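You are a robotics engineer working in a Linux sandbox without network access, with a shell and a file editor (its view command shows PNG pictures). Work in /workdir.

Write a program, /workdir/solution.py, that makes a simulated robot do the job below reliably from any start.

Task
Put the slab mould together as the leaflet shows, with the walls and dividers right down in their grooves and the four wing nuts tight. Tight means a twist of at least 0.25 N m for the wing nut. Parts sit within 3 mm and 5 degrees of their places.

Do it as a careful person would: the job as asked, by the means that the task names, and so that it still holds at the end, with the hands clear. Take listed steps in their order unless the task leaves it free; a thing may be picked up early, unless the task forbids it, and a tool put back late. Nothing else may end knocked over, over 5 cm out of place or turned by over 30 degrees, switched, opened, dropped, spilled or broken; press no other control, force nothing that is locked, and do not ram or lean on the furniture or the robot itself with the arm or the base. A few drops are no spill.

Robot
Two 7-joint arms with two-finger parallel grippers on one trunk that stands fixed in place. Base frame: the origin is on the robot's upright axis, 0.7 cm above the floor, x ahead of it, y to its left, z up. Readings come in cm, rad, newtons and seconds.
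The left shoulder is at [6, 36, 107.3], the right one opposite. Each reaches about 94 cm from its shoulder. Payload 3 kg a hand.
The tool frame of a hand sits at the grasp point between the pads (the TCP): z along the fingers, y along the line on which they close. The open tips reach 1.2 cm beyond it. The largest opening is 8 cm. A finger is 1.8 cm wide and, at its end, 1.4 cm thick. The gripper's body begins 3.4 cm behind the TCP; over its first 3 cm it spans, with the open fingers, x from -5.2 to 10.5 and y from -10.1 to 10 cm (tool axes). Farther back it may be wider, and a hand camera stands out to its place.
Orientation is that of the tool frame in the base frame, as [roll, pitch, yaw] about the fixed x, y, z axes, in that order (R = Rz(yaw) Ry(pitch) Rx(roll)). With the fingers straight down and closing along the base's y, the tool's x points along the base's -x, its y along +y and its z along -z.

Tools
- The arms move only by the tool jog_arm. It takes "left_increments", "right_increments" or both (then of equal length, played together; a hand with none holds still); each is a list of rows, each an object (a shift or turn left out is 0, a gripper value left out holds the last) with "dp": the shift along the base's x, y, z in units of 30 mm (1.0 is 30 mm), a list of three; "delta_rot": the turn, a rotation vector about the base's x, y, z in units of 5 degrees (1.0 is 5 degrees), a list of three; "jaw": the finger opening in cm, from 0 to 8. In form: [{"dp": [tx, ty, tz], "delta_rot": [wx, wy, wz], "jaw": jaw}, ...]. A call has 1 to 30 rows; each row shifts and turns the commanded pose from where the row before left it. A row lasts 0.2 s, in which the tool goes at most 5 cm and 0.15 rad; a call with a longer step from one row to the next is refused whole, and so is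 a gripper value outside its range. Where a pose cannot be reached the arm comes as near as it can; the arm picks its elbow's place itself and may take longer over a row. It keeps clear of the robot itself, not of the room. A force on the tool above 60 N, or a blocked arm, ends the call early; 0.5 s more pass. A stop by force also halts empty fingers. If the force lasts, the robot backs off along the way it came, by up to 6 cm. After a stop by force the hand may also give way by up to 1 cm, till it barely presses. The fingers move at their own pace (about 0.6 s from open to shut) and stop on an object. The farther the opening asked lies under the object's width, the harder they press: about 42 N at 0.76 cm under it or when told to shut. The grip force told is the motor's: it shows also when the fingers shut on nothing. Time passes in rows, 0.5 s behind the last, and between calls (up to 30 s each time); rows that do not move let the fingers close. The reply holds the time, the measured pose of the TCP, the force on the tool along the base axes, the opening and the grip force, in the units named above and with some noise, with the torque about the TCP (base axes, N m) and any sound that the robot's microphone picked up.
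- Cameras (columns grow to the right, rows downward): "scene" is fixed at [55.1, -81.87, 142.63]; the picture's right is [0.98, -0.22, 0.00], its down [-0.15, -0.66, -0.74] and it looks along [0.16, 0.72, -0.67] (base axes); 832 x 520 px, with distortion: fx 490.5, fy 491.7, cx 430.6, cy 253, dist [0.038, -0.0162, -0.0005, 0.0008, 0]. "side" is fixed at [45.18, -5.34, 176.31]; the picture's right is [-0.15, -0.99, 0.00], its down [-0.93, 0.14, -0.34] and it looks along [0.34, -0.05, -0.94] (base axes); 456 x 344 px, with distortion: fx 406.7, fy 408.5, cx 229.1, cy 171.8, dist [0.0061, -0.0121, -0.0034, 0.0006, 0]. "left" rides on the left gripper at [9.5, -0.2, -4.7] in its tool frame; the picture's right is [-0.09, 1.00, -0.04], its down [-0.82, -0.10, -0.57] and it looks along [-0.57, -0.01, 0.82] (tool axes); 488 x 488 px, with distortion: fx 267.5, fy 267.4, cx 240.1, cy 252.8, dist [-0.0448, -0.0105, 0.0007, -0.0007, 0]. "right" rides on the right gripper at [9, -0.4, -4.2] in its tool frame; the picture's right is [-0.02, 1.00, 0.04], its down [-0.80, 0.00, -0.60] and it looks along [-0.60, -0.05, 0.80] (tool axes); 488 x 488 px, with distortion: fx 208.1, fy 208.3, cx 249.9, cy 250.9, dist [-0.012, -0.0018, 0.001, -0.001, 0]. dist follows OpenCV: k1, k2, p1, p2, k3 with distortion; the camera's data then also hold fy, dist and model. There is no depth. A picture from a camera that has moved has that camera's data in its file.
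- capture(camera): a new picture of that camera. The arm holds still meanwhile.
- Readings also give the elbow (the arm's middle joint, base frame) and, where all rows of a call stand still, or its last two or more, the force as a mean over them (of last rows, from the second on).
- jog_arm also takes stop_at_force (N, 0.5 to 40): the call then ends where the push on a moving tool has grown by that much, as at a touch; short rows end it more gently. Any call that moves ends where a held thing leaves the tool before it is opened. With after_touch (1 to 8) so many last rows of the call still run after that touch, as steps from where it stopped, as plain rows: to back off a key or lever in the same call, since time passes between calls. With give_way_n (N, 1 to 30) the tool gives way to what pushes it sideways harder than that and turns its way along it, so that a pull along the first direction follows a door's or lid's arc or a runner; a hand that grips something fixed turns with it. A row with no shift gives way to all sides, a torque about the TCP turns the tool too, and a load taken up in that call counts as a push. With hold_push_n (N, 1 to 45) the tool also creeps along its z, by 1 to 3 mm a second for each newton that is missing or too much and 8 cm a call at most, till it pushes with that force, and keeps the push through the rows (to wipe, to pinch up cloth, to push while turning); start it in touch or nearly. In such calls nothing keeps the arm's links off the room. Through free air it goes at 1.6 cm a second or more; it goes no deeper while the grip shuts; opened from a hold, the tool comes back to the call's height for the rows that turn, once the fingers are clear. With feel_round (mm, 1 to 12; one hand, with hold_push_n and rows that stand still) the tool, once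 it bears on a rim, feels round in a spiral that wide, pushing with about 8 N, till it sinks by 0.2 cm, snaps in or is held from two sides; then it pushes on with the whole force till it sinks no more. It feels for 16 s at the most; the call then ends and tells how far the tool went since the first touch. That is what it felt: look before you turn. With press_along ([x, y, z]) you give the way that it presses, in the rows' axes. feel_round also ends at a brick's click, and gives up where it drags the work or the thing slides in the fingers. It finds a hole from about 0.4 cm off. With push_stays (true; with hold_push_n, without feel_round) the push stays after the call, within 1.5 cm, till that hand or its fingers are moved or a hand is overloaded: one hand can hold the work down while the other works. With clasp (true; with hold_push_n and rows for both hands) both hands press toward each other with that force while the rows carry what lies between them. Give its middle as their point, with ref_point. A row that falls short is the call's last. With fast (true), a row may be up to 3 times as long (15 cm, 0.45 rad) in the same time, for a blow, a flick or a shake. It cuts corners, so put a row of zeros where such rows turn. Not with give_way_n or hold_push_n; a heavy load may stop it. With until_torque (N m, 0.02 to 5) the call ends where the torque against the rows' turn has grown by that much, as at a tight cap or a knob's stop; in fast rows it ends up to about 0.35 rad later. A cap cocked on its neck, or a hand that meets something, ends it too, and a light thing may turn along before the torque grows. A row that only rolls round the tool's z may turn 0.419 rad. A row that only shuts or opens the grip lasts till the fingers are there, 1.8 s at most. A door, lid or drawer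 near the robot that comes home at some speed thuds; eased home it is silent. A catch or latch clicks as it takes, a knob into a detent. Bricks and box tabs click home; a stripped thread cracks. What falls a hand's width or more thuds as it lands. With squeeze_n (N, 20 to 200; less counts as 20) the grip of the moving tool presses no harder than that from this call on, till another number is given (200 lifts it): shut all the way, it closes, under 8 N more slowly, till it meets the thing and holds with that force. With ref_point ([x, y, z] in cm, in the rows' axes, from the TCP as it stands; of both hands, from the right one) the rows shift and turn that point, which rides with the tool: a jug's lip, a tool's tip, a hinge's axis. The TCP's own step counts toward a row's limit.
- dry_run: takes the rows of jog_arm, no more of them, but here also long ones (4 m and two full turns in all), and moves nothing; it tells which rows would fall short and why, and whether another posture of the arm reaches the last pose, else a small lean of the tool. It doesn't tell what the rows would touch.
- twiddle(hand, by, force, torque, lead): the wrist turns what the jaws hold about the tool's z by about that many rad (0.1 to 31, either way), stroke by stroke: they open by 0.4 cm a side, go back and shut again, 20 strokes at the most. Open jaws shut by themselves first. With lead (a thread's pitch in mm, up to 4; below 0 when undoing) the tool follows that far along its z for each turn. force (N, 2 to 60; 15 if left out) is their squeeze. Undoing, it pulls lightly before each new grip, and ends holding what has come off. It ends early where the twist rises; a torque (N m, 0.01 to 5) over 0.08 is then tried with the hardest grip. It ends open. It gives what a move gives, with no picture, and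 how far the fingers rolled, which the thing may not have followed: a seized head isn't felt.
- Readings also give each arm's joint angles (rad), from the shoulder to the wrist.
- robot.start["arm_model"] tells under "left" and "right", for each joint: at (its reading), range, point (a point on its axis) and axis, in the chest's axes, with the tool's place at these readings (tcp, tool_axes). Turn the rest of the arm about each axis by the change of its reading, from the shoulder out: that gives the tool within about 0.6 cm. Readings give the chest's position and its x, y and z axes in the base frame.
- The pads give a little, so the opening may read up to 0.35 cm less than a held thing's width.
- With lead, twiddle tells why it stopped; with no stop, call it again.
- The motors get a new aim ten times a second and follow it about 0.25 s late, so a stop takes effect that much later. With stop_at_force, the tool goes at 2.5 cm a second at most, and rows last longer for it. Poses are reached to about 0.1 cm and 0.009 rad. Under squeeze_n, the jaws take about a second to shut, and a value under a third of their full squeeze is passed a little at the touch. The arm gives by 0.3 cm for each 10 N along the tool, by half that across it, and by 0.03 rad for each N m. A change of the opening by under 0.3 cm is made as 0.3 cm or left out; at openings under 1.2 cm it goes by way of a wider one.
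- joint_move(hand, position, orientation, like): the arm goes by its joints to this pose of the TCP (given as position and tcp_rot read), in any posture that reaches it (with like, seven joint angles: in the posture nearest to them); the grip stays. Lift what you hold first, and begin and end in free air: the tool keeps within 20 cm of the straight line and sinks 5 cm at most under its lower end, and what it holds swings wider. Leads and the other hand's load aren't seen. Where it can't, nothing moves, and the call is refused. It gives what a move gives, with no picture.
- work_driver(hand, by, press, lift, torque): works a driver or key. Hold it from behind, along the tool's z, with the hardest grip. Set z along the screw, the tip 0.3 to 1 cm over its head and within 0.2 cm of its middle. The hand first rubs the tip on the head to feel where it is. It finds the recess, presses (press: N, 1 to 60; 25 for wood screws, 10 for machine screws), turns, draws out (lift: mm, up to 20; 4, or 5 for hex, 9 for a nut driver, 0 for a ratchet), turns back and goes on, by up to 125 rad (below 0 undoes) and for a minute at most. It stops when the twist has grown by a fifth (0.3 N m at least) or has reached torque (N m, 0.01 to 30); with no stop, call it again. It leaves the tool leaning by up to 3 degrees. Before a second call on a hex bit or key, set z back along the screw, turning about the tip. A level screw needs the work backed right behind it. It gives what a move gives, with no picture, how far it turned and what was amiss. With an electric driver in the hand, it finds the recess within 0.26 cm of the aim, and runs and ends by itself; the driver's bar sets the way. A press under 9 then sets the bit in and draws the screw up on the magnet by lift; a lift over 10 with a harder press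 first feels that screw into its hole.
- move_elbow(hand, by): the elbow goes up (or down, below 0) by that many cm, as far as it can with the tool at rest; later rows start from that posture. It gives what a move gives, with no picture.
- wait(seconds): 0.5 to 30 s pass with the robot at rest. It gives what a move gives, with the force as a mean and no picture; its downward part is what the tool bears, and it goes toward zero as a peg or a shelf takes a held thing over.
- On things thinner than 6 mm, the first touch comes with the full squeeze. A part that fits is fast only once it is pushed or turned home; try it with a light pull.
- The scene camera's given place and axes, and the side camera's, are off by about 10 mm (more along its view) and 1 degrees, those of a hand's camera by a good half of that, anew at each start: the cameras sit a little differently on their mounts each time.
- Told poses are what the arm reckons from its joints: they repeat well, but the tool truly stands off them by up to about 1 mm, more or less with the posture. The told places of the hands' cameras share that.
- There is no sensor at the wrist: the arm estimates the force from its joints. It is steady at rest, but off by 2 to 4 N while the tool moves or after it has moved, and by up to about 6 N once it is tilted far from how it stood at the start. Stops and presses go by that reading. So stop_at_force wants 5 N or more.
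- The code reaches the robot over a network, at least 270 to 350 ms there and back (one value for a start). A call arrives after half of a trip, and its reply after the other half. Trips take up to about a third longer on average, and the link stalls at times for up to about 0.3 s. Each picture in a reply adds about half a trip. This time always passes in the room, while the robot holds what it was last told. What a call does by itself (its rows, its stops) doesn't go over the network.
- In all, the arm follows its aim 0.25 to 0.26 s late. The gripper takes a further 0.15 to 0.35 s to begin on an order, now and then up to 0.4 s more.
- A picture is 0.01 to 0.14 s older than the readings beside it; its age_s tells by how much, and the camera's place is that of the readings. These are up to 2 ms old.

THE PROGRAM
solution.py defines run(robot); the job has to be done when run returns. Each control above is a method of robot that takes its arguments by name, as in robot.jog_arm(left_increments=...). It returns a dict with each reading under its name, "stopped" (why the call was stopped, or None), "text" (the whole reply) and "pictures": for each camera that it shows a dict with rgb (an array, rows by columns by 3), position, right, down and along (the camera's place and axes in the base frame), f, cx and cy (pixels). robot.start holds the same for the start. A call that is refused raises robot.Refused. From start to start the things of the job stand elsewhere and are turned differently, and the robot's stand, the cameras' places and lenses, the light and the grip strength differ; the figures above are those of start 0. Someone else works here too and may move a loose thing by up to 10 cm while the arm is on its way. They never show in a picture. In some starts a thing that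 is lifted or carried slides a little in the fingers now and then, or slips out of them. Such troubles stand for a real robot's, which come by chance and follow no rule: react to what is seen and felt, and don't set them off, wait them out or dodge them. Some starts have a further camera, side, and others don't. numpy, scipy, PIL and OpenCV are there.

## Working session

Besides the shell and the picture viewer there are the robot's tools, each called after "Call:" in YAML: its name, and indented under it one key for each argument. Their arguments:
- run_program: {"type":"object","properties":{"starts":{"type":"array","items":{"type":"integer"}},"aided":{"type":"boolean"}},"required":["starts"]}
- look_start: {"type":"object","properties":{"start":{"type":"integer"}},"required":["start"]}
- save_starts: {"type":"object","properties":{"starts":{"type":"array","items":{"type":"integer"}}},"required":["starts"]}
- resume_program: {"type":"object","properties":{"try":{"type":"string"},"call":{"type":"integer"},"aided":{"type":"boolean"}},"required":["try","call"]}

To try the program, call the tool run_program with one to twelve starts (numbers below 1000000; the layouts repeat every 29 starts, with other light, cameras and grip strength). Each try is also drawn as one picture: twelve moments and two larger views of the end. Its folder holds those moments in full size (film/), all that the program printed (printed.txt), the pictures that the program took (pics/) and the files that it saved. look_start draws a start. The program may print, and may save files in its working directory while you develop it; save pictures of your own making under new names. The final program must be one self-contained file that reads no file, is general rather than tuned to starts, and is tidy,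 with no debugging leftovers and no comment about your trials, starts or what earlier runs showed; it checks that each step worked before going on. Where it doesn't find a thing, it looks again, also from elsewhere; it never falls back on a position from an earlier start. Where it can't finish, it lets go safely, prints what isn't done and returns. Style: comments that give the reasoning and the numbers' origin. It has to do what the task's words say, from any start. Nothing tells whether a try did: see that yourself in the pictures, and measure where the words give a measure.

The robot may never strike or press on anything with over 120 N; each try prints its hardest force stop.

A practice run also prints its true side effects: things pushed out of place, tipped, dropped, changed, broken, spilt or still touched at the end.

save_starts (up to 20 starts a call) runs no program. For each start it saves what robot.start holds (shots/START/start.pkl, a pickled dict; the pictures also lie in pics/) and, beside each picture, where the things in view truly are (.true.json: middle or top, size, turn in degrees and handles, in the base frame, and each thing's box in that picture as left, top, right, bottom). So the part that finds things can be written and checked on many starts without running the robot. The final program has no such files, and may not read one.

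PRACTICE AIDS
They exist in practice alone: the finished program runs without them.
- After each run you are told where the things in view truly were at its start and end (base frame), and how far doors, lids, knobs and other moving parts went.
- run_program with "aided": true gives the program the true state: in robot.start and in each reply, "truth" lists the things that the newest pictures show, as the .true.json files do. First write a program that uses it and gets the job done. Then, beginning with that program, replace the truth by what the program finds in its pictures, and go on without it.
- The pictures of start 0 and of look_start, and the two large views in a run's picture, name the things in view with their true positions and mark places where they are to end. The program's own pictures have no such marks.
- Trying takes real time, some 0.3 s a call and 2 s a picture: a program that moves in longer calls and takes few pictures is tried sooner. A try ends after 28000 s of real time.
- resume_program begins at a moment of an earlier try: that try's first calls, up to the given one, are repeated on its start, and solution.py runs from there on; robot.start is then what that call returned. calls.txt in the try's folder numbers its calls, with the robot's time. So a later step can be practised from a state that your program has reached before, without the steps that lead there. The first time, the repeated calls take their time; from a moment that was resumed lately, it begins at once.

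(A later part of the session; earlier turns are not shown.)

```bash
cd /workdir && cat src/c_arm.py src/d_scene.py
```

```text
# --------------------------------------------------------------------------
# Arms
# --------------------------------------------------------------------------

STRIDE = 2.4        # cm a row: slow enough that an unforeseen knock stays under 120 N
LINK_RADIUS = 7.0
ELBOW_RADIUS = 11.0   # the joint's housing stands this far out from its told place


class Arm:
    """One arm: what it can reach, and moves between absolute poses.

    jog_arm takes steps from the last commanded pose, so that pose (`aim`) is
    tracked here and tied to the measured one again whenever a call ends early.
    """

    def __init__(self, robot, name, readings):
        self.robot, self.name, self.readings = robot, name, readings
        self.side = 1 if name == "left" else -1
        self.model = model = {key: np.array(value, float) for key, value in robot.start["arm_model"][name].items()}
        self.chest, joints = np.array(robot.start["chest position"], float), model["point"]
        self.shoulder = self.chest + joints[0]
        self.upper = np.linalg.norm(joints[3] - joints[0])
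        self.fore = np.linalg.norm(joints[4] - joints[3])
        self.offset = 8.8    # wrist centre to the roll axis (arm_model)
        self.length = 20.7   # from there along the roll axis to the TCP
        self.roll_range = np.sort(self.side * np.degrees(model["range"][6]))
        self.aim = self.pose
        self.camera = View(robot.start["pictures"][name], self, [])
        self.camera.told = inverse(self.pose) @ self.camera.told
        self.mount = np.zeros(6)       # true camera pose relative to the told one
        self.white = np.full(3, 0.6)   # how the camera shows white
        self.load = None               # the held body, posed in the tool frame
        self.other = None

    def read(self, what):
        return np.array(self.readings[f"{self.name}_{what}"], float)

    @property
    def pose(self):
        return pose(self.read("position"), Rotation.from_euler("xyz", self.read("tcp_rot")).as_matrix())

    @property
    def opening(self):
        return float(self.read("gripper_width"))

    def chain(self, joints):
        """The tool's pose, and each joint's place and axis, at these joint angles (rad)."""
        frame, places, axes = pose(self.chest), [], []
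        for point, axis, angle in zip(self.model["point"], unit(self.model["axis"]), joints - self.model["at"]):
            places.append(apply(frame, point))
            axes.append(frame[:3, :3] @ axis)
            spin = turn(np.degrees(angle) * axis)
            frame = frame @ pose(point - spin @ point, spin)
        return frame @ pose(self.model["tcp"], self.model["tool_axes"].T), np.array(places), np.array(axes)

    def track(self, joints, tool, twist=None):
        """The joint angles for a nearby pose, found as jog_arm does: by the least joint
        motion. `twist` fixes the third joint, the one that swings the elbow sideways."""
        joints, free = joints.copy(), np.ones(7)
        if twist is not None:
            joints[2], free[2] = twist, 0
        for _ in range(2 if twist is None else 4):
            here, places, axes = self.chain(joints)
            rates = np.c_[np.cross(axes, here[:3, 3] - places) / 100, axes].T * free   # m and rad
            error = np.r_[(tool - here)[:3, 3] / 100, np.radians(rotvec_of(tool[:3, :3] @ here[:3, :3].T))]
            joints += rates.T @ np.linalg.solve(rates @ rates.T + 1e-4 * np.eye(6), error)
        return joints

    def twisted(self, way):
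        """Postures with the tool where it is and the elbow ever farther to one side.
        In steps of 0.3 rad the tool strays by under 0.7 while the joints go over."""
        postures = [self.read("joint angles")]
        tool = self.chain(postures[0])[0]
        while way * postures[-1][2] < 0.5:
            postures.append(self.track(postures[-1], tool, postures[-1][2] + 0.3 * way))
            if abs(postures[-1] - postures[-2]).max() > 0.6 or np.any(np.prod(self.model["range"].T - postures[-1], axis=0) > -0.3):
                return postures[1:-1]
        return postures[1:]

    def untwisted(self):
        """The posture that has the tool where it is and the elbow on top, as at the start."""
        joints = self.model["at"]
        for tool in self.route(self.chain(joints)[0], self.pose):
            joints = self.track(joints, tool, 0)
        return joints

    def adopt(self, postures):
        place = {"position": self.read("position").tolist(), "orientation": self.read("tcp_rot").tolist()}
        for joints in postures:
            _q=self.read('joint angles') #D
            self.readings.update(self.robot.joint_move(hand=self.name, like=joints.tolist(), **place))
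            if abs(self.read('joint angles')-joints).max()>.25 or self.readings['stopped']: log('  ADOPT',_q,joints,self.read('joint angles'),self.readings['stopped']) #D
            self.aim = self.pose

    def posture(self, tool):
        """Spare reach, wrist bend, roll, wrist centre and forearm for a pose, elbow up."""
        axis = tool[:3, 2]
        flange = tool[:3, 3] - self.length * axis
        forearm = unit(flange - self.shoulder)
        for _ in range(4):
            outward = unit(forearm - (forearm @ axis) * axis)
            wrist = flange - self.offset * outward
            span = np.linalg.norm(wrist - self.shoulder)
            along = (wrist - self.shoulder) / span
            cosine = min(1.0, (span ** 2 + self.fore ** 2 - self.upper ** 2) / (2 * span * self.fore))
            forearm = cosine * along - np.sqrt(1 - cosine ** 2) * unit(Z - along[2] * along)
        bend = np.degrees(np.arctan2(forearm @ outward, forearm @ axis))
        roll = np.degrees(np.arctan2(np.cross(outward, tool[:3, 0]) @ axis, -outward @ tool[:3, 0]))
        return self.upper + self.fore - span, bend, wrapped(roll, self.roll_range.mean()), wrist, forearm

    def reaches(self, tool, spare, least_bend=15):
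        """Clear of the stretched or folded elbow, the roll stops, and of a wrist that is
        straight or, beyond that, bent upward."""
        left_over, bend, roll, _, forearm = self.posture(tool)
        upward = unit(np.cross(forearm, tool[:3, 2])) @ unit(np.cross(forearm, Z))
        return (spare < left_over < 42 and least_bend < bend < 150 and upward < 0.2
                and self.roll_range[0] + 8 < roll < self.roll_range[1] - 8)

    def bodies(self, tool, opening=None):
        """The hand and what it holds, at this pose."""
        held = [self.load.at(tool @ self.load.pose)] if self.load else []
        return gripper(tool, self.opening if opening is None else opening) + held

    def balls(self, tool):
        """Centres of balls of LINK_RADIUS that cover the wrist and the forearm."""
        wrist, forearm = self.posture(tool)[3:]
        return np.vstack([apply(tool, np.outer((-17, -24), Z)), wrist - np.outer(range(0, 40, 8), forearm)])

    def room(self, tool, other_tool):
        """Distance to the other arm, counted up to 6."""
        mine, its = self.balls(tool), self.other.balls(other_tool)
        least = np.linalg.norm(mine[:, None] - its, axis=2).min() - 2 * LINK_RADIUS
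        if np.linalg.norm(tool[:3, 3] - other_tool[:3, 3]) < 36:
            hand, other_hand = self.bodies(tool), self.other.bodies(other_tool)
            least = min(least, *(b.gap(other_hand, 6.0) for b in hand),
                        *(b.outside(its).min() - LINK_RADIUS for b in hand),
                        *(b.outside(mine).min() - LINK_RADIUS for b in other_hand))
        return min(least, 6.0)

    def route(self, start, goal):
        """Poses along a straight line, rolling the way that avoids the roll stop."""
        ends = []
        for tool in (start, goal):
            tilt = swing(-Z, tool[:3, 2])
            yaw = heading(-(turn(-tilt) @ tool[:3, 0]))
            roll, wrist = self.posture(tool)[2:4]
            ends.append(np.r_[tool[:3, 3], tilt, wrapped(yaw, roll + heading(wrist - self.shoulder))])
        change = ends[1] - ends[0]
        count = int(max(np.linalg.norm(change[:3]) / STRIDE, (np.linalg.norm(change[3:6]) + abs(change[6])) / 8.0)) + 1
        states = [ends[0] + change * k / count for k in range(1, count + 1)]
        return [pose(s[:3], turn(s[3:6]) @ hand_pose(s[:3], s[6])[:3, :3]) for s in states]

    def line(self, goal, step):
        """Poses from the aim straight to a nearby goal, `step` cm a row."""
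        distance, angle = apart(self.aim, goal)
        count = int(max(distance / step, angle / 6.0)) + 1
        return [between(self.aim, goal, k / count) for k in range(1, count + 1)]

    def rows(self, path):
        # The robot rounds each step to 0.01 cm; rounding the poses instead keeps that from adding up.
        return [{"dp": ((b[:3, 3].round(2) - a[:3, 3].round(2)) / 3.0).tolist(),
                 "delta_rot": (rotvec_of(b[:3, :3] @ a[:3, :3].T) / 5.0).tolist()}
                for a, b in zip([self.aim] + path, path)]

    def send(self, rows, **options):
        reply = self.robot.jog_arm(**{self.name + "_increments": rows}, **options)
        self.readings.update(reply)
        return reply["stopped"]

    def stopped_on(self, path):
        """After a stop the command lies on the path, as far along as the tool got."""
        here = self.pose
        steps = [between(a, b, share) for a, b in zip([self.aim] + path, path) for share in np.linspace(0, 1, 11)]
        nearest = min(steps, key=lambda p: np.dot(apart(p, here), (1.0, 0.2)))
        distance, angle = apart(nearest, here)
        self.aim = nearest if distance < 0.25 and angle < 2.0 else here

    def follow(self, path, jaw=None, **options):
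        """Play a list of poses; returns why the move stopped early, or None."""
        for first in range(0, len(path), 30):
            piece = path[first:first + 30]
            rows = self.rows(piece)
            if jaw is not None:
                rows[0]["jaw"] = float(jaw)
            stopped = self.send(rows, **options)
            if stopped:
                self.stopped_on(piece)
                return stopped
            self.aim = piece[-1]
        return None

    def slide(self, goal, step=1.5, **options):
        return self.follow(self.line(goal, step), **options)

    def settle(self, goal, within=0.07):
        """Go to a nearby pose in free air as exactly as the arm can."""
        for _ in range(2):
            self.aim = self.pose
            if np.any(np.greater(apart(self.aim, goal), (within, 5 * within))) and self.slide(goal, 0.7):
                raise Trouble(f"the {self.name} hand was stopped")
        self.aim = self.pose

    def lower(self, depth, step=0.4, force=6.0):
        """Go straight down till something is touched; returns how much of the way is left."""
        goal = shifted(self.aim, -depth * Z)
        self.slide(goal, step, stop_at_force=force)
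        return self.pose[2, 3] - goal[2, 3]

    def wiggle(self, start, frame, width, drop, **options):
        """Sink from a pose while sweeping across a frame's y axis, more slowly along its x
        axis and a little about the upright. The fits have about 0.1 of play, which is no
        more than the arm's own error; this way an edge finds its groove and stays in it."""
        phases = np.linspace(0, 2 * np.pi, 29)
        path = [pose(start[:3, 3] + frame[:3, :3] @ (0.8 * width * np.sin(t), width * np.sin(3.5 * t), -drop * t / phases[-1]),
                     turn(2.5 * width * np.sin(2 * t) * Z) @ start[:3, :3]) for t in phases]
        return self.follow([start] + path, **options)

    def spin(self, angle, step=23.0, **options):
        """Turn about the upright; clockwise, which tightens, for an angle above 0.
        A row that only rolls may turn 24 degrees."""
        count = int(abs(angle) / step) + 1
        return self.follow([pose(self.aim[:3, 3], turn(-angle * k / count * Z) @ self.aim[:3, :3])
                            for k in range(1, count + 1)], **options)

    def lift(self, height):
        return self.slide(shifted(self.aim, height * Z), 1.0)

    def force(self):
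        """The force on the tool at rest."""
        self.send([{}] * 2)
        return self.read("ft_force")

    def grip(self, opening, **options):
        self.send([{"jaw": float(opening)}], **options)

    def look(self):
        hands = gripper(self.pose, self.opening)[:2] + gripper(self.other.pose, self.other.opening)
        if self.load and self.load.kind == "wing nut":
            hands.append(self.bodies(self.pose)[-1])
        return View(self.robot.capture(camera=self.name)["pictures"][self.name], self, hands)

    def imagine(self, tool, other_tool):
        """The view, without its picture, that the camera would have at this pose."""
        view = copy.copy(self.camera)
        view.told, view.hands = tool @ self.camera.told, gripper(tool, 8)[:2] + gripper(other_tool, 2)
        return view

    def watching(self, target, yaw, dip, distance):
        """The pose that looks at a target along `yaw`, `dip` below level. The part of
        the picture that the fingers leave free lies about 24 degrees off the tool's axis."""
        tool = hand_pose((0, 0, 0), yaw, 90 - dip - 24)
        return shifted(tool, target - distance * (turn(yaw * Z) @ turn(dip * Y))[:, 0] - apply(tool, self.camera.told[:3, 3]))




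# --------------------------------------------------------------------------
# What stands where, and moving among it
# --------------------------------------------------------------------------

KIT = {"long wall": 2, "short wall": 2, "white divider": 2, "blue divider": 2, "clamp bar": 2, "wing nut": 4}


class Scene:
    """Both arms and everything known about the table."""

    def __init__(self, robot):
        self.robot, readings = robot, dict(robot.start)
        self.arms = left, right = Arm(robot, "left", readings), Arm(robot, "right", readings)
        left.other, right.other = right, left
        self.bench = self.mould = None
        # Until it has been seen, the room's wall is taken to be an elbow's width from the shoulder.
        self.room = Body("room", Shape([box(400, (ELBOW_RADIUS + 2, 60), 400)], spacing=500), pose(left.shoulder))
        self.fixtures, self.boards, self.loose = [], [], []
        self.placed = []   # parts that are in, posed in the mould's frame
        self.shapes, self.surveyed = {}, False

    def things(self, but=()):
        return [b for b in self.fixtures + self.boards + [self.mould] + self.loose if b is not None and b not in but]

    def clearance(self, arm, tool, opening=None, but=(), enough=2.0):
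        things = self.things(but)
        return min([body.gap(things, enough) for body in arm.bodies(tool, opening)]
                   + [thing.outside(arm.balls(tool)).min() - LINK_RADIUS for thing in things])

    def way(self, arm, start, goal, opening=None, mind_other=False):
        """A free path: up as far as needed, across, bowing aside if need be, and down
        again; or None. With `mind_other` it also keeps off the other arm."""
        (low, high), other = sorted((start[2, 3], goal[2, 3])), arm.other.pose
        room = min(3.0, arm.room(start, other) - 0.5)
        if mind_other and arm.room(goal, other) < room:
            return None
        away = unit(((start + goal)[:3, 3] / 2 - other[:3, 3]) * (1, 1, 0))
        heights = (-np.inf, *(high + np.arange(0, 17, 2)), *np.arange(high - 4, low, -4))
        # A far-leaning hand may have to be set upright on the way, lest the wrist go straight.
        leaning = max(start[2, 2], goal[2, 2]) > -0.9
        for upright, bow, height in itertools.product((0, 1) if leaning else (0,), (0, 6, -6, 14), heights):
            corners = up, over = [shifted(p, max(0, height - p[2, 3]) * Z) for p in (start, goal)]
            if upright:
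                corners = [up, *(pose(p[:3, 3], turn(swing(p[:3, 2], -Z)) @ p[:3, :3]) for p in corners), over]
            if bow:
                straight = arm.route(*corners[upright:upright + 2])
                corners.insert(upright + 1, shifted(straight[len(straight) // 2], bow * away))
            across = [up] + [p for leg in zip(corners, corners[1:]) for p in arm.route(*leg)]
            checked = [up] + across[:0:-1] + [between(a, b, 0.5) for a, b in zip(across, across[1:])]
            # The corners come twice, so that the lagging arm does not cut them.
            path = arm.route(start, up) + across + [over] + arm.route(over, goal)
            if (all(arm.reaches(p, 0.4) for p in across)
                    and all(self.clearance(arm, p, opening, enough=1.5) >= 1.5 for p in checked)
                    and not (mind_other and any(arm.room(p, other) < room for p in path))):
                return path
        return None

    def mind_elbow(self, arm, path):
        """Left to itself the elbow wanders sideways from move to move, toward the room's
        wall or the other arm. Where need be, swing it to suit the path that lies ahead."""
        def risk(joints):
            worst = 0.0
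            for tool in path[1::2] + path[-1:]:
                joints = arm.track(joints, tool)
                to_wall = self.room.outside(arm.chain(joints)[1][3:4])[0]
                worst = max(worst, abs(joints[2]) + 0.3 * max(0, ELBOW_RADIUS + 4 - to_wall))
            return worst

        angles = arm.read("joint angles")
        now = risk(angles)
        if now > 0.75:
            options = [(risk(postures[k]) + 0.1 * k, postures[:k + 1])
                       for postures in map(arm.twisted, (-1, 1)) for k in range(len(postures))]
            if abs(angles[2]) > 1.2:   # from there no small steps lead back; one swing does, given room
                swung = [arm.chain(joints)[0] for joints in np.linspace(angles, arm.untwisted(), 15)]
                if all(self.clearance(arm, tool) >= 2 and arm.room(tool, arm.other.pose) > 3 for tool in swung):
                    options.append((risk(arm.untwisted()) + 0.5, [arm.untwisted()]))
            least, postures = min(options, key=lambda o: o[0], default=(now, []))
            log('  elbow',arm.name,now,least,len(postures)) #D
            if least < now - 0.15:
                with contextlib.suppress(self.robot.Refused):
                    arm.adopt(postures)

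    def travel(self, arm, goal, opening=None):
        arm.aim, widest = arm.pose, max(arm.opening, opening or 0)
        if np.all(np.less(apart(arm.aim, goal), (0.3, 1.5))) and (opening is None or abs(opening - arm.opening) < 0.1):
            return
        path = self.way(arm, arm.aim, goal, widest, True)
        if path is None and not arm.other.load:
            self.make_room(arm, goal)
            path = self.way(arm, arm.aim, goal, widest, True)
        if path is None:
            raise Trouble(f"no free way for the {arm.name} hand")
        # Elbow and fingers move only once the hand has risen out into the free.
        free = next(k for k, tool in enumerate([arm.aim] + path) if self.clearance(arm, tool, widest, enough=1.5) >= 1.5)
        stopped = arm.follow(path[:free])
        if not stopped:
            self.mind_elbow(arm, path[free:])
            stopped = arm.follow(path[free:], jaw=opening)
        if stopped or apart(arm.pose, goal)[0] > 1.0:
            raise Trouble(f"the {arm.name} hand did not arrive: {stopped}")
        arm.aim = arm.pose

    def rest(self, arm):
        """A pose out of the other arm's way: near the trunk, as far out as the room allows."""
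        for out in (50, 45, 40, 34, 30):
            tool = hand_pose((45 if out > 35 else 47, arm.side * out, arm.shoulder[2] - 8))
            if self.room.outside(apply(tool, box(20, 22, (-25, 0)))).min() > 3:
                break
        return tool

    def make_room(self, arm, goal):
        """Take the other arm to its rest or, where that is too near the goal, back and up from there."""
        other = arm.other
        for shift in ((0, 0, 0), (-6, 0, 5), (-11, 0, 11)):
            tool = shifted(self.rest(other), shift)
            if arm.room(goal, tool) > 4 and self.way(other, other.pose, tool, None, True):
                self.travel(other, tool)
                return

    def park(self, arm):
        if apart(arm.pose, self.rest(arm))[0] > 2:
            self.travel(arm, self.rest(arm))

    def look_at(self, arm, sights):
        """Pictures for (target, yaw, dip, distance) sights, each from as near that
        pose as the arm safely gets; one that it can't get near is left out."""
        views = []
        for sight in sights:
            wanted = arm.watching(*sight)
            home = unit((self.rest(arm)[:3, 3] * (1.3, 0.6, 1) - wanted[:3, 3]) * (1, 1, 0.5))
            for tool in (shifted(wanted, back * home) for back in range(16)):
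                if arm.reaches(tool, 1.5, 22) and self.clearance(arm, tool, 8) >= 2 and self.way(arm, arm.pose, tool, 8):
                    self.travel(arm, tool, 8)
                    views.append(arm.look())
                    break
        return views

    def find_base(self):
        """Find the base and, on its floor, the kit's size and both cameras' true mounts."""
        left, right = self.arms
        hands = left.shoulder[2] - 8
        views = {left: [], right: []}
        self.park(right)
        for asides in ((18, 2), (28, 10, -6)):
            views[left] += self.look_at(left, [((75, y, hands - 26), 0, 62, 36) for y in asides])
            rough = find_floor(views[left], np.arange(hands - 38, hands - 12, 2.0))
            if rough is not None:
                break
        else:
            raise Trouble("the base was not found")
        # Until the parts are known, keep above the studs, the highest thing of the kit.
        self.fixtures = [Body("ceiling", Shape([box(200, 200, (-9, STUD_TOP))], spacing=500), rough)]
        floors = []
        for arm in self.arms:
            # The mount shows only against changes of the hand's yaw, lean and distance.
            sights = [(rough[:3, 3], arm.side * yaw, dip, distance) for yaw, dip, distance in
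                      ((40, 55, 25), (0, 33, 27), (-30, 60, 20), (-40, 88, 25), (-90, 40, 25), (-140, 65, 27))]
            views[arm] += self.look_at(arm, sights)
            floors.append(calibrate(views[arm], floors[0].pose if floors else rough))
            self.park(arm)
        scale = np.mean([floor.shape.scale for floor in floors])
        self.shapes = {kind: Shape(SOLIDS[kind], scale, 0.25 if kind == "wing nut" else 0.5) for kind in SIZES}
        self.mould = Body("base", self.shapes["base"], between(floors[0].pose, floors[1].pose, 0.5))
        return views[left] + views[right]

    def sweep(self, arm, asides):
        """Pictures of one half of the table, from its front and from over its middle."""
        front, across = self.bench.axes[:, 0], self.bench.axes[:, 1] * arm.side
        spots = [self.bench.middle + aside * across for aside in asides]
        views = self.look_at(arm, [(spot - 12 * front, 0, 72, 31) for spot in spots]
                             + [(spot + 2 * front, 180, 85, 26) for spot in spots[::-1]])
        self.park(arm)
        return views

    def survey(self):
        views = self.find_base()
        self.bench = Bench(views, self.mould)
        self.fixtures, self.room = self.fixtures + self.bench.fixtures, self.bench.room
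        swept = [view for arm in self.arms for view in self.sweep(arm, (17, 28, 39))]
        self.bench = Bench(views + swept, self.mould)
        self.fixtures, self.room = self.bench.fixtures, self.bench.room
        self.boards = self.bench.boards(swept, self.mould)
        self.update(swept)
        if self.missing():
            self.search_table()
        self.surveyed = True

    def missing(self):
        known = [b.kind for b in self.loose + self.placed + [arm.load for arm in self.arms if arm.load]]
        return [kind for kind, count in KIT.items() for _ in range(count - known.count(kind))]

    def update(self, views):
        """Forget the parts that these pictures show gone, and search for all that are missing."""
        log('update',[(b.kind[:7],round(float(colour_share(b, views, self.things(), unseen=9)),2)) for b in self.loose]) #D
        self.loose = [b for b in self.loose if colour_share(b, views, self.things(), unseen=1.0) > 0.4]
        grid, supports = Grid((72, 0), (32, 72), 0.25), self.bench.height + np.array([0, BOARD])
        for kind in self.missing():
            finder = find_nut if kind == "wing nut" else find_slab
            found = finder(Body(kind, self.shapes[kind], None), views, self.things(), self.bench, grid, supports)
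            log('  found',kind,found and (found.centre.round(2),round(heading(found.pose[:3,0])),found.pose[2,:3])) #D
            if found:
                self.loose.append(found)

    def search_table(self):
        """Look the whole table over again."""
        views = [view for arm in self.arms for view in self.sweep(arm, (5, 17, 29, 41))]
        self.locate_mould(views)
        self.boards = self.bench.boards(views, self.mould)
        self.update(views)

    def locate_mould(self, views, others=()):
        """The mould stands loose on the table, so it is measured anew whenever it matters."""
        others, fits = self.loose + list(others), []
        last = shifted(self.mould.pose, (self.bench.height - self.mould.corners[:, 2].min()) * Z)
        # Its parallel edges can be taken for one another, so a larger shift has to prove itself.
        for shift, handicap, wide in ((0.08, 0.0, False), (0.5, 0.05, False), (0.5, 0.1, True)):
            if not wide or max(share for share, _ in fits) < 0.55:
                mould = self.mould.at(find_mould(self.mould.at(last), views, others) if wide else last)
                hunt(mould, views, others, (shift, shift, 0, 0, 0, 4 * shift))
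                refine({mould: (0.3, 0.3, 0.05, 0, 0, 1)}, views, others, reaches=(4, 3, 2))
                fits.append((edge_share(mould, views, others) - handicap, mould))
        mould = max(fits, key=lambda f: f[0])[1]
        refine({mould: (0.3, 0.3, 0.05, 0, 0, 1)}, views, others, trim=ARM_ERROR, reaches=(3, 2))
        log('mould',(inverse(self.mould.pose)@mould.pose)[:3,3],[round(float(f[0]),2) for f in fits],edge_share(mould, views, others)) #D
        if edge_share(mould, views, others) < 0.4:
            raise Trouble("the mould is not where it was")
        self.mould.pose = mould.pose

    def inspect(self, arm, part):
        """Look at a part from near by; returns the pictures."""
        yaw = wrapped(2 * heading(part.pose[:3, 0])) / 2
        if part.kind == "wing nut":
            sights = [(part.centre, arm.side * way, dip, 18) for way, dip in ((30, 60), (-30, 85), (-100, 60))]
        else:
            distance = 12 + 0.45 * part.shape.size[0]
            sights = [(part.centre, yaw + arm.side * way, dip, distance) for way, dip in ((0, 62), (-90, 92), (-90, 66))]
        views = self.look_at(arm, sights)
        self.update(views)
        if part in self.loose and len(views) > 1:
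            others = self.things(but=[part])
            if part.kind == "wing nut":
                found, merit = fit_nut(part, part.centre, views, others)
                log('nut fit',merit,merit>0 and (found.centre-part.centre,found.pose[2,:3])) #D
                part.pose = found.pose if merit > 0.5 else part.pose
            else:
                _b=part.pose #D
                hunt(part, views, others, (1.0, *resting(part, 0.15, 0.5)[1:]))
                refine({part: resting(part)}, views, others, reaches=(3, 2, 2))
                log('slab fit',(inverse(_b)@part.pose)[:3,3],edge_share(part,views,others)) #D
        return views

    def add_to_mould(self, kind, slot):
        self.placed.append(Body(kind, self.shapes[kind], slot))
        self.reshape_mould()
        return self.placed[-1]

    def take_from_mould(self, part):
        self.placed.remove(part)
        self.reshape_mould()

    def reshape_mould(self):
        solids = [apply(b.pose, corners) for b in self.placed for corners in b.shape.solids]
        self.mould.shape = Shape(self.shapes["base"].solids + solids)
```

```bash
cd /workdir && cat src/e_handling.py; cat dev/wrap.py dev/main.py
```

```text
# --------------------------------------------------------------------------
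# Picking up and setting down
# --------------------------------------------------------------------------

# `grasp` is the tool's pose in the part's frame, `goal` the pose the part is to get.
Plan = collections.namedtuple("Plan", "cost arm part grasp opening goal")


def tip_depth(lean):
    """How far below the TCP the leaning fingertips end, with 0.2 to spare."""
    return 1.4 * np.cos(np.radians(lean)) + 0.95 * abs(np.sin(np.radians(lean)))


def slab_grasps(part, height):
    reach = part.shape.size[0] / 2 - 0.6
    flat = height < 2.5   # far-leaning pads would hold it by a corner only
    leans = (0, -10, 10, -20, 20) + (() if flat else (-28, 28, -36, -44))
    for offset, yaw, lean, depth in itertools.product(np.linspace(-reach, reach, 2 * int(reach / 1.2) + 1), (0, 180),
                                                      leans, (1.2,) if flat else (1.2, 0.3)):
        yield (0.3 * abs(offset) + 0.08 * offset ** 2 + (0.2 if flat else 0.08) * abs(lean) + (depth < 1),
               hand_pose((offset, 0, max(height - depth, tip_depth(lean))), yaw, lean))


def nut_grasps(lying):
    for quarter in range(0, 360, 90):
        by_tips = quarter % 180 > 0
        for off in (0, -15, 15, -30, 30):
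            for lean in (0, 10, 15, -15, -30) + ((21, 26, 31, -40, -48, -55) if lying and by_tips and not off else ()):
                yield 0.2 * abs(lean) + 0.15 * abs(off), hand_pose(tip_depth(lean) * Z, quarter + off, lean)
        # At a board's edge one finger stops on the board, but along the bore the pads still get the hub's top.
        if lying and not by_tips:
            for rise, aside, off in itertools.product((0, BOARD), (0, -0.6, 0.6), (0, -15, 15)):
                yield (6 * (rise > 0) + 8 * abs(aside) + 0.15 * abs(off),
                       hand_pose((tip_depth(0) + rise) * Z, quarter + off) @ pose(aside * X))


def grasps(part):
    """Grasps from above as (cost, grasp), the plainest first."""
    if part.kind == "wing nut":   # aimed at the middle of the wings' outer edges
        centre, tools = apply(part.pose, 0.3 * Z), nut_grasps(part.pose[2, 2] < 0.5)
    else:
        centre, tools = part.centre, slab_grasps(part, np.ptp(part.corners[:, 2]))
    foot = inverse(part.pose) @ pose((*centre[:2], part.corners[:, 2].min()), turn(heading(part.pose[:3, 0]) * Z))
    return sorted(((cost, foot @ tool) for cost, tool in tools), key=lambda g: g[0])


def span(part, grasp):
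    """The opening at which the pads meet the part."""
    return 2 * abs(apply(inverse(grasp), part.shape.corners)[:, 1]).max()


def strain(arm, tool):
    """A cost that grows toward full stretch, a straight wrist or a roll stop; infinite out of reach."""
    if not (arm.reaches(tool, 0.7) and arm.reaches(shifted(tool, 9 * Z), 0.4)):
        return np.inf
    spare, bend, roll = arm.posture(tool)[:3]
    return (max(0.0, 3.0 - spare) + 15 * max(0.0, 1.3 - spare) + 0.5 * max(0.0, 28 - bend)
            + max(0.0, abs(roll - arm.roll_range.mean()) - 100) / 50)


def by_wing_tips(grasp):
    """Whether a grasp on a nut that lies on its side can stand it up: the pads close
    square to the bore, and the hand does not come from the foot's side."""
    return abs(grasp[2, 1]) < 0.1 and grasp[2, 2] < 0.1


@contextlib.contextmanager
def supposing(part, other_pose):
    true_pose, part.pose = part.pose, other_pose
    try:
        yield
    finally:
        part.pose = true_pose


class Handler(Scene):
    """Plans and does the moves that bring a part from one place to another."""

    def __init__(self, robot):
        super().__init__(robot)
        self.tried = []   # the tool's poses at all picks so far

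    def hand_gap(self, arm, tool, opening, part):
        """Room around the fingers at this pose. The bulk of the hand, whose
        place is less sure, needs 0.5 more, and 2 from what it can't rise above."""
        fingers, *bulk = gripper(tool, opening)
        things = self.things(but=[part])
        tall = [thing for thing in things if thing.kind in ("room", "leaflet")]
        return min(fingers.gap(things), *(min(b.gap(things, 1.5) - 0.5, b.gap(tall, 3) - 2) for b in bulk),
                   *(thing.outside(arm.balls(tool)).min() - LINK_RADIUS - 1.6 * (thing in tall) for thing in things))

    def plan(self, part, arms, goals, allowed=lambda grasp: True, useful=lambda: True):
        """The cheapest way to bring the part to one of the (cost, pose) goals, or None.
        `useful` is asked with the part at a goal, and tells if the work can go on from there."""
        @functools.lru_cache(maxsize=None)
        def leads_on(k):
            with supposing(part, goals[k][1]):
                return useful()

        best = Plan(np.inf, *[None] * 5)
        for (cost, grasp), arm in itertools.product(grasps(part), arms):
            tool = part.pose @ grasp
            if cost >= best.cost or not allowed(grasp):
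                continue
            # A part that is still where it was gripped before has had no luck with that grasp.
            cost += strain(arm, tool) + 4 * sum(np.all(abs(tool - old)[:3, 3] < (0.8, 0.8, 0.5))
                                                and abs(tool[:3, 1] @ old[:3, 1]) > 0.95 for old in self.tried)
            if cost >= best.cost or min(b.gap([part]) for b in gripper(tool, 8)[1:]) < 0.4:
                continue
            # Share the free room between the fingers' insides and outsides.
            play = next((p for p in (0.7, 0.45, 0.3, 0.2, 0.12) if cost + 1.2 / p < best.cost
                         and self.hand_gap(arm, tool, span(part, grasp) + 2 * p, part) >= min(p, 0.3) - 0.05), None)
            if play is None:
                continue
            cost, opening = cost + 1.2 / play, span(part, grasp) + 2 * play
            for total, k in sorted((cost + extra + strain(arm, goal @ grasp), k) for k, (extra, goal) in enumerate(goals)
                                   if cost + extra < best.cost):
                if total < best.cost and self.hand_gap(arm, goals[k][1] @ grasp, opening, part) > 0 and leads_on(k):
                    best = Plan(total, arm, part, grasp, opening, goals[k][1])
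        return best if best.arm else None

    def pick(self, plan):
        arm, part = plan.arm, plan.part
        tool = part.pose @ plan.grasp
        log('pick',arm.name,part.kind,pp(tool),'off',plan.grasp[:3,3],'open',plan.opening,'cost',plan.cost) #D
        rise = part.corners[:, 2].max() + 2.5 - tool[2, 3]
        self.tried.append(tool)
        self.travel(arm, shifted(tool, rise * Z), plan.opening)
        arm.settle(shifted(tool, rise * Z))
        # Someone may have moved the part while the hand was on its way.
        there = colour_share(part, [arm.look()], self.things(), unseen=1.0)
        log('  there',there,'opening',arm.opening) #D
        if there < 0.4:
            self.loose.remove(part)
            raise Trouble(f"the {part.kind} has moved")
        left = arm.lower(rise)
        if left > 0.3:
            raise Trouble(f"the fingers met something above the {part.kind}")
        if np.ptp(part.corners[:, 2]) < 1.8 and abs(part.pose[2, 2]) < 0.5:
            # What lies on its side is gripped very low: find the support by touch.
            arm.lower(0.5 + BOARD, 0.1, 5.0)
            arm.lift(0.06)
        arm.grip(0.0)
        log('  left',left,'grip',arm.opening,'span',span(part,plan.grasp),'dz',arm.pose[2,3]-tool[2,3],arm.read('ft_force')) #D
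        # The pads give, so the opening reads up to 0.35 under the true width.
        width = span(part, plan.grasp)
        least = width - 0.4 if part.kind != "wing nut" else 0.6 if abs(plan.grasp[0, 1]) < 0.7 else part.shape.size[0] - 0.6
        if not max(0.15, least) < arm.opening < width + 0.25:
            arm.grip(plan.opening)
            raise Trouble(f"the fingers missed the {part.kind}")
        self.loose.remove(part)
        # Closing centres the part and lines it up; along the pads it stays as it stood.
        held = inverse(plan.grasp)
        held[[0, 2], 3] = (inverse(arm.pose) @ part.pose)[[0, 2], 3]
        arm.load, arm.load_width, arm.load_origin = part.at(held), arm.opening, part.pose

    def check_load(self, arm):
        if arm.opening < max(0.12, arm.load_width - 0.5):
            kind, arm.load = arm.load.kind, None
            raise Trouble(f"the {kind} slipped out of the fingers")

    def carry(self, arm, goal):
        self.travel(arm, goal @ inverse(arm.load.pose))
        self.check_load(arm)

    def release(self, arm):
        """Let go of the load and rise clear of it; returns it where it was left."""
        part, arm.load = arm.load.at(arm.pose @ arm.load.pose), None
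        arm.grip(min(8.0, arm.opening + 1.2))
        arm.lift(part.corners[:, 2].max() + 3 - arm.pose[2, 3])
        return part

    def set_down(self, arm, goal):
        self.carry(arm, shifted(goal, 2 * Z))
        left = arm.lower(3.8, 0.25, 5.0)
        log('  set down',pp(arm.pose),'left',left-1.8,arm.read('ft_force')) #D
        arm.lift(0.05)
        part = self.release(arm)
        if part.pose[2, 2] > 0.7:   # it rocks onto its foot
            foot = apply(part.pose, part.shape.low * Z) * (1, 1, 0) + part.at(goal).corners[:, 2].min() * Z
            part.pose = pose(foot - part.shape.low * Z, turn(swing(part.pose[:3, 2], Z)) @ part.pose[:3, :3])
        self.loose.append(part)

    def free_spots(self, arm, part, avoid=()):
        """Plain, level patches on the table or a board with room for the part, as
        (point, yaw), the roomiest first. A nut's patch has room for a leaning hand too."""
        across = arm.side * self.bench.axes[:, 1]
        near = self.bench.middle + (self.bench.inside(self.bench.middle) - 10).clip(None, 15) * -self.bench.axes[:, 0]
        views = self.look_at(arm, [(near + aside * across, 0, 70, 28) for aside in (18, 30, 42)])
        self.update(views)
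        grid, found = Grid(near[:2] + 28 * across[:2], (18, 30), 0.5), []
        things = [b for b in self.things(but=[part]) if b.kind not in ("table", "board")] + list(avoid)
        patch = (Grid((3, 0), (5.2, 2.2), 0.5) if part.kind == "wing nut" else
                 Grid((0, 0), (part.shape.size[0] / 2 + 0.5, 2.2), 0.5)).points(0).reshape(-1, 3)
        for rise in (0, BOARD):
            cells = grid.points(self.bench.height + rise)
            plain = grid.agreed(grid.layers(views, "plain", cells[0, 0, 2], things), 0.4, least=1) > 0.5
            green = grid.agreed(grid.layers(views, "table", cells[0, 0, 2], things), 0.5, least=1) > 0.5
            plain &= (green == (rise == 0)) & (self.bench.inside(cells) > 1.5)
            spots = [s for s in cells[::3, ::3][plain[::3, ::3]] if strain(arm, hand_pose(s + 3 * (X + Z))) == 0]
            for spot, yaw in itertools.product(spots, range(0, 360, 30)):
                if grid.lookup(plain, spot + patch @ turn(yaw * Z).T).all():
                    along = spot + 0.5 * Z + np.outer(np.linspace(-0.5, 0.5, 9), turn(yaw * Z) @ (part.shape.size * X))
                    room = min(b.outside(along).min() * (3 if b.kind == "wing nut" else 1) for b in things)
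                    merit = min(room, 12) + min(self.bench.inside(spot), 8) - 0.05 * np.linalg.norm(spot - part.centre)
                    found += [(merit, spot, yaw)] * int(room > 2.5)
        spots = []
        for _, spot, yaw in sorted(found, key=lambda f: -f[0]):
            alike = [np.linalg.norm(spot - other) for other, other_yaw in spots if other_yaw == yaw]
            if len(alike) < 5 and min(alike, default=9) > 4:
                spots.append((spot, yaw))
        log('free spots',len(found),len(spots),spots[:2]) #D
        return spots

    def plan_aside(self, part, arm, spots, useful):
        """The plan that stands a part on one of the spots. Where a nut that lies on its
        side has no room for that, the plan lays it where it has."""
        lying = part.kind == "wing nut" and part.pose[2, 2] < 0.9

        def resting_at(spot, yaw, tip, roll=0):
            rotation = turn(yaw * Z) @ turn(tip * X) @ turn(roll * Z)
            return pose(spot - (part.shape.corners @ rotation[2]).min() * Z, rotation)

        def goals(tips, yaws):
            roll = heading(part.pose[2, 1::-1]) if lying else 0
            return [(0.05 * rank + 0.07 * (tip - tips[0]) ** 2, resting_at(spot, spot_yaw + yaw, tip, roll))
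                    for (rank, (spot, spot_yaw)), yaw, tip in itertools.product(enumerate(spots), yaws, tips)]

        def stand_up():
            # Near the table the hand can lean through 80 degrees at best, but a nut let
            # go about 30 degrees from upright rocks onto its foot (it topples at 42).
            return self.plan(part, [arm], goals((25, 30, 35, 38), (-90,)), by_wing_tips)

        def stand_up_if_toppled():
            foot = np.r_[part.centre[:2], part.corners[:, 2].min()]
            with supposing(part, resting_at(foot, heading(part.pose[:3, 0]), TOPPLED)):
                return stand_up()

        if lying:
            as_it_lies = goals((angle_between(part.pose[:3, 2], Z),), (0, 90, 180, 270))
            return stand_up() or self.plan(part, [arm], as_it_lies, useful=lambda: useful() or stand_up_if_toppled())
        return self.plan(part, [arm], goals((0,), (0, 90) if part.kind == "wing nut" else (0,)), useful=useful)

    def move_aside(self, parts, avoid=(), useful=lambda part: True):
        """Bring the first of these parts that can be moved to a place with room around it."""
        arm = self.nearest_arm(parts[0].centre)
        spots = self.free_spots(arm, parts[0], avoid)
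        for part in parts:
            plan_now = functools.partial(self.plan_aside, part, arm, spots, functools.partial(useful, part))
            if part in self.loose and (part is parts[-1] or plan_now()):
                self.inspect(arm, part)
                plan = part in self.loose and plan_now()
                if plan:
                    log('aside',part.kind,'to',plan.goal[:3,3],plan.goal[2,:3],pp(plan.goal@plan.grasp)) #D
                    self.pick(plan)
                    self.set_down(arm, plan.goal)
            if part not in self.loose:   # moved, or seen elsewhere: plan afresh
                return
        raise Trouble(f"found no way to move the {parts[0].kind}")

    def shove(self, part, cost_after):
        """Push a standing slab along itself, so that its end juts out past a neighbour that
        stands too near for a finger. `cost_after` is asked with the part pushed, and is
        infinite where that does not help. Returns whether there was a way to."""
        low, options = part.corners[:, 2].min(), []
        for way, distance in itertools.product((0, 180), (3.5, 6)):
            frame = pose((*part.centre[:2], low), turn((heading(part.pose[:3, 0]) + way) * Z))
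            push = frame[:3, 0] * distance
            with supposing(part, shifted(part.pose, push)):
                cost = sum(3 if b.kind == "wing nut" else np.inf for b in self.things(but=[part])
                           if part.gap([b]) < (-0.1 if b.kind == "board" else 0.05))
                cost += cost_after() + distance if cost < np.inf and self.bench.inside(part.corners).min() > 0 else np.inf
            for arm, yaw, lean, aside in itertools.product(self.arms, (0, 90, 180, 270), (0, 20), (0, -0.5, 0.5, -1, 1)):
                half_depth, half_width = (1.5, 0.9) if yaw % 180 else (1.2, 1.4)   # of the shut fingertips
                start = frame @ hand_pose((-part.shape.size[0] / 2 - half_depth - 0.7, aside, 4.0), yaw, lean)
                tools = [shifted(start, along * frame[:3, 0]) for along in np.linspace(0, distance + 0.7, 4)]
                if cost < np.inf and abs(aside) < half_width - 0.3 and all(self.hand_gap(arm, t, 0, part) > 0.25 for t in tools):
                    options.append((cost + max(strain(arm, t) for t in tools) + abs(aside) + 0.1 * lean, arm, tools))
        cost, arm, tools = min(options, key=lambda o: o[0], default=(np.inf, None, None))
        log('shove',part.kind,cost,cost<np.inf and (pp(tools[0]),(tools[-1]-tools[0])[:2,3])) #D
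        if cost < np.inf:
            self.push_along(arm, part, tools[0], tools[-1])
        return cost < np.inf

    def push_along(self, arm, part, start, end):
        way = unit((end - start)[:3, 3])
        self.travel(arm, shifted(start, 5 * Z), 0)
        if arm.lower(5) < 0.3:
            arm.slide(end, 0.3, stop_at_force=10)
            part.pose = shifted(part.pose, max(0, apart(arm.pose, start)[0] - 0.7) * way)
            arm.slide(shifted(arm.aim, -0.7 * way))
        arm.lift(5)

    def nearest_arm(self, point):
        return min(self.arms, key=lambda arm: np.linalg.norm(point - arm.shoulder))


# ---- development wrapper (not part of the final program)
import pickle as _pickle, time as _time, traceback as _tb
np.set_printoptions(suppress=True,precision=2,linewidth=220)
SH=[]; LOG=[]; NOTES={}; _RD=[None]
def log(*a):
    LOG.append('%6.1f '%(_RD[0]['t'] if _RD[0] else 0)+' '.join('%.2f'%x if isinstance(x,(float,np.floating)) else str(x) for x in a))
def pp(T): return '%s y%.0f tilt%.0f'%(T[:3,3].round(1),heading(-T[:3,0]),angle_between(T[:3,2],-Z))
_vinit=View.__init__
def _vi(s,pic,arm,hands):
    _vinit(s,pic,arm,hands)
    if not hands: return
    p={k:v for k,v in pic.items() if k!='rgb'}
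    p.update(cam=arm.name,tcp=arm.pose[:3,3],R=arm.pose[:3,:3],jaw=arm.opening,other=(arm.other.pose,arm.other.opening),t=arm.readings['t'],png=cv2.imencode('.png',pic['rgb'])[1])
    s.index=len(SH); SH.append(p)
View.__init__=_vi
_send=Arm.send
def _sd(s,rows,**o):
    _RD[0]=s.readings
    q0=s.read('joint angles'); st=_send(s,rows,**o)
    NOTES.setdefault('calls',[]).append((CALLS[0],s.readings['t'],s.name,len(rows),o,st,s.pose,s.read('joint angles'),s.read('elbow'),s.opening,s.read('ft_force'),s.read('wrist_torque'),s.readings['text']))
    if st and 'blocked' in st: log('  joints',q0,s.read('joint angles'),s.read('elbow'),pp(s.pose))
    snd=[l for l in s.readings.get('text','').split('\n') if 'sound' in l.lower() or 'heard' in l.lower() or 'short' in l.lower()]
    if st or snd: log('  STOP',s.name,str(st)[:130],s.read('ft_force'),str(snd)[:200] if snd else '')
    return st
Arm.send=_sd
def dump(J):
    NOTES['arms']={a.name:(a.mount,a.white) for a in J.arms}
    _pickle.dump((SH,NOTES),open('shots.pkl','wb')); open('log.txt','w').write('\n'.join(LOG)+'\n')
def snap(J): return dict(mould=J.mould.pose.copy(),scale=J.mould.shape.scale,loose=[(b.kind,b.pose.copy()) for b in J.loose],n=len(SH))

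CALLS=[0]
class Counting:
    def __init__(s,r): s._r=r; s.start=r.start; s.Refused=r.Refused
    def __getattr__(s,n):
        f=getattr(s._r,n)
        def g(*a,**k):
            CALLS[0]+=1
            return f(*a,**k)
        return g
def enc(o):
    if isinstance(o,(Shape,Body,Bench,Grid)): return ('@',type(o).__name__,enc(o.__dict__))
    if isinstance(o,dict): return {k:enc(v) for k,v in o.items()}
    if isinstance(o,list): return [enc(v) for v in o]
    return o
def dec(o):
    if isinstance(o,tuple) and len(o)==3 and isinstance(o[0],str) and o[0]=='@':
        c={'Shape':Shape,'Body':Body,'Bench':Bench,'Grid':Grid}[o[1]]; x=c.__new__(c); x.__dict__=dec(o[2]); return x
    if isinstance(o,dict): return {k:dec(v) for k,v in o.items()}
    if isinstance(o,list): return [dec(v) for v in o]
    return o
def checkpoint(J,tag):
    import zlib
    st=enc({k:v for k,v in J.__dict__.items() if k not in ('robot','arms','duties','troubles','slots')})
    st['_arms']=[enc({k:v for k,v in a.__dict__.items() if k in ('mount','white','load','load_width','load_origin')}) for a in J.arms]
    st['_readings']={k:v for k,v in J.arms[0].readings.items() if k not in ('pictures','text')}
    st['_cams']=[{k:v for k,v in a.camera.__dict__.items() if k in ('told','focal','middle','distortion')} for a in J.arms]
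    NOTES.setdefault('cp',{})[CALLS[0]]=zlib.compress(_pickle.dumps(st)); log('CHECKPOINT',CALLS[0],tag,'cpu %.0f'%_time.process_time())
def restore(robot,blob):
    import zlib
    st=dec(_pickle.loads(zlib.decompress(blob)))
    start=dict(st.pop('_readings')); start.update({k:v for k,v in robot.start.items() if k.startswith(('left_','right_')) or k=='t'})
    start['pictures']={n:dict(rgb=np.zeros((488,488,3),'uint8'),right=X,down=Y,along=Z,position=X,f=1,cx=1,cy=1) for n in ('left','right')}
    robot.start=start; J=Job(robot)
    for a,d,c in zip(J.arms,st.pop('_arms'),st.pop('_cams')): a.__dict__.update(d); a.camera.__dict__.update(c)
    J.__dict__.update(st); J.room=J.bench.room; return J
MAX_TROUBLES=8
def run(robot):
    robot=Counting(robot)
    try:
        J=restore(robot,BLOB) if 'BLOB' in globals() else Job(robot)
        if 'BLOB' in globals(): CALLS[0]=CALL0
        if 'experiment' in globals(): experiment(J)
        else:
            J.assemble(); log('DONE')
            for a in J.arms: J.park(a)
    except Exception: log(_tb.format_exc())
    dump(J)
```

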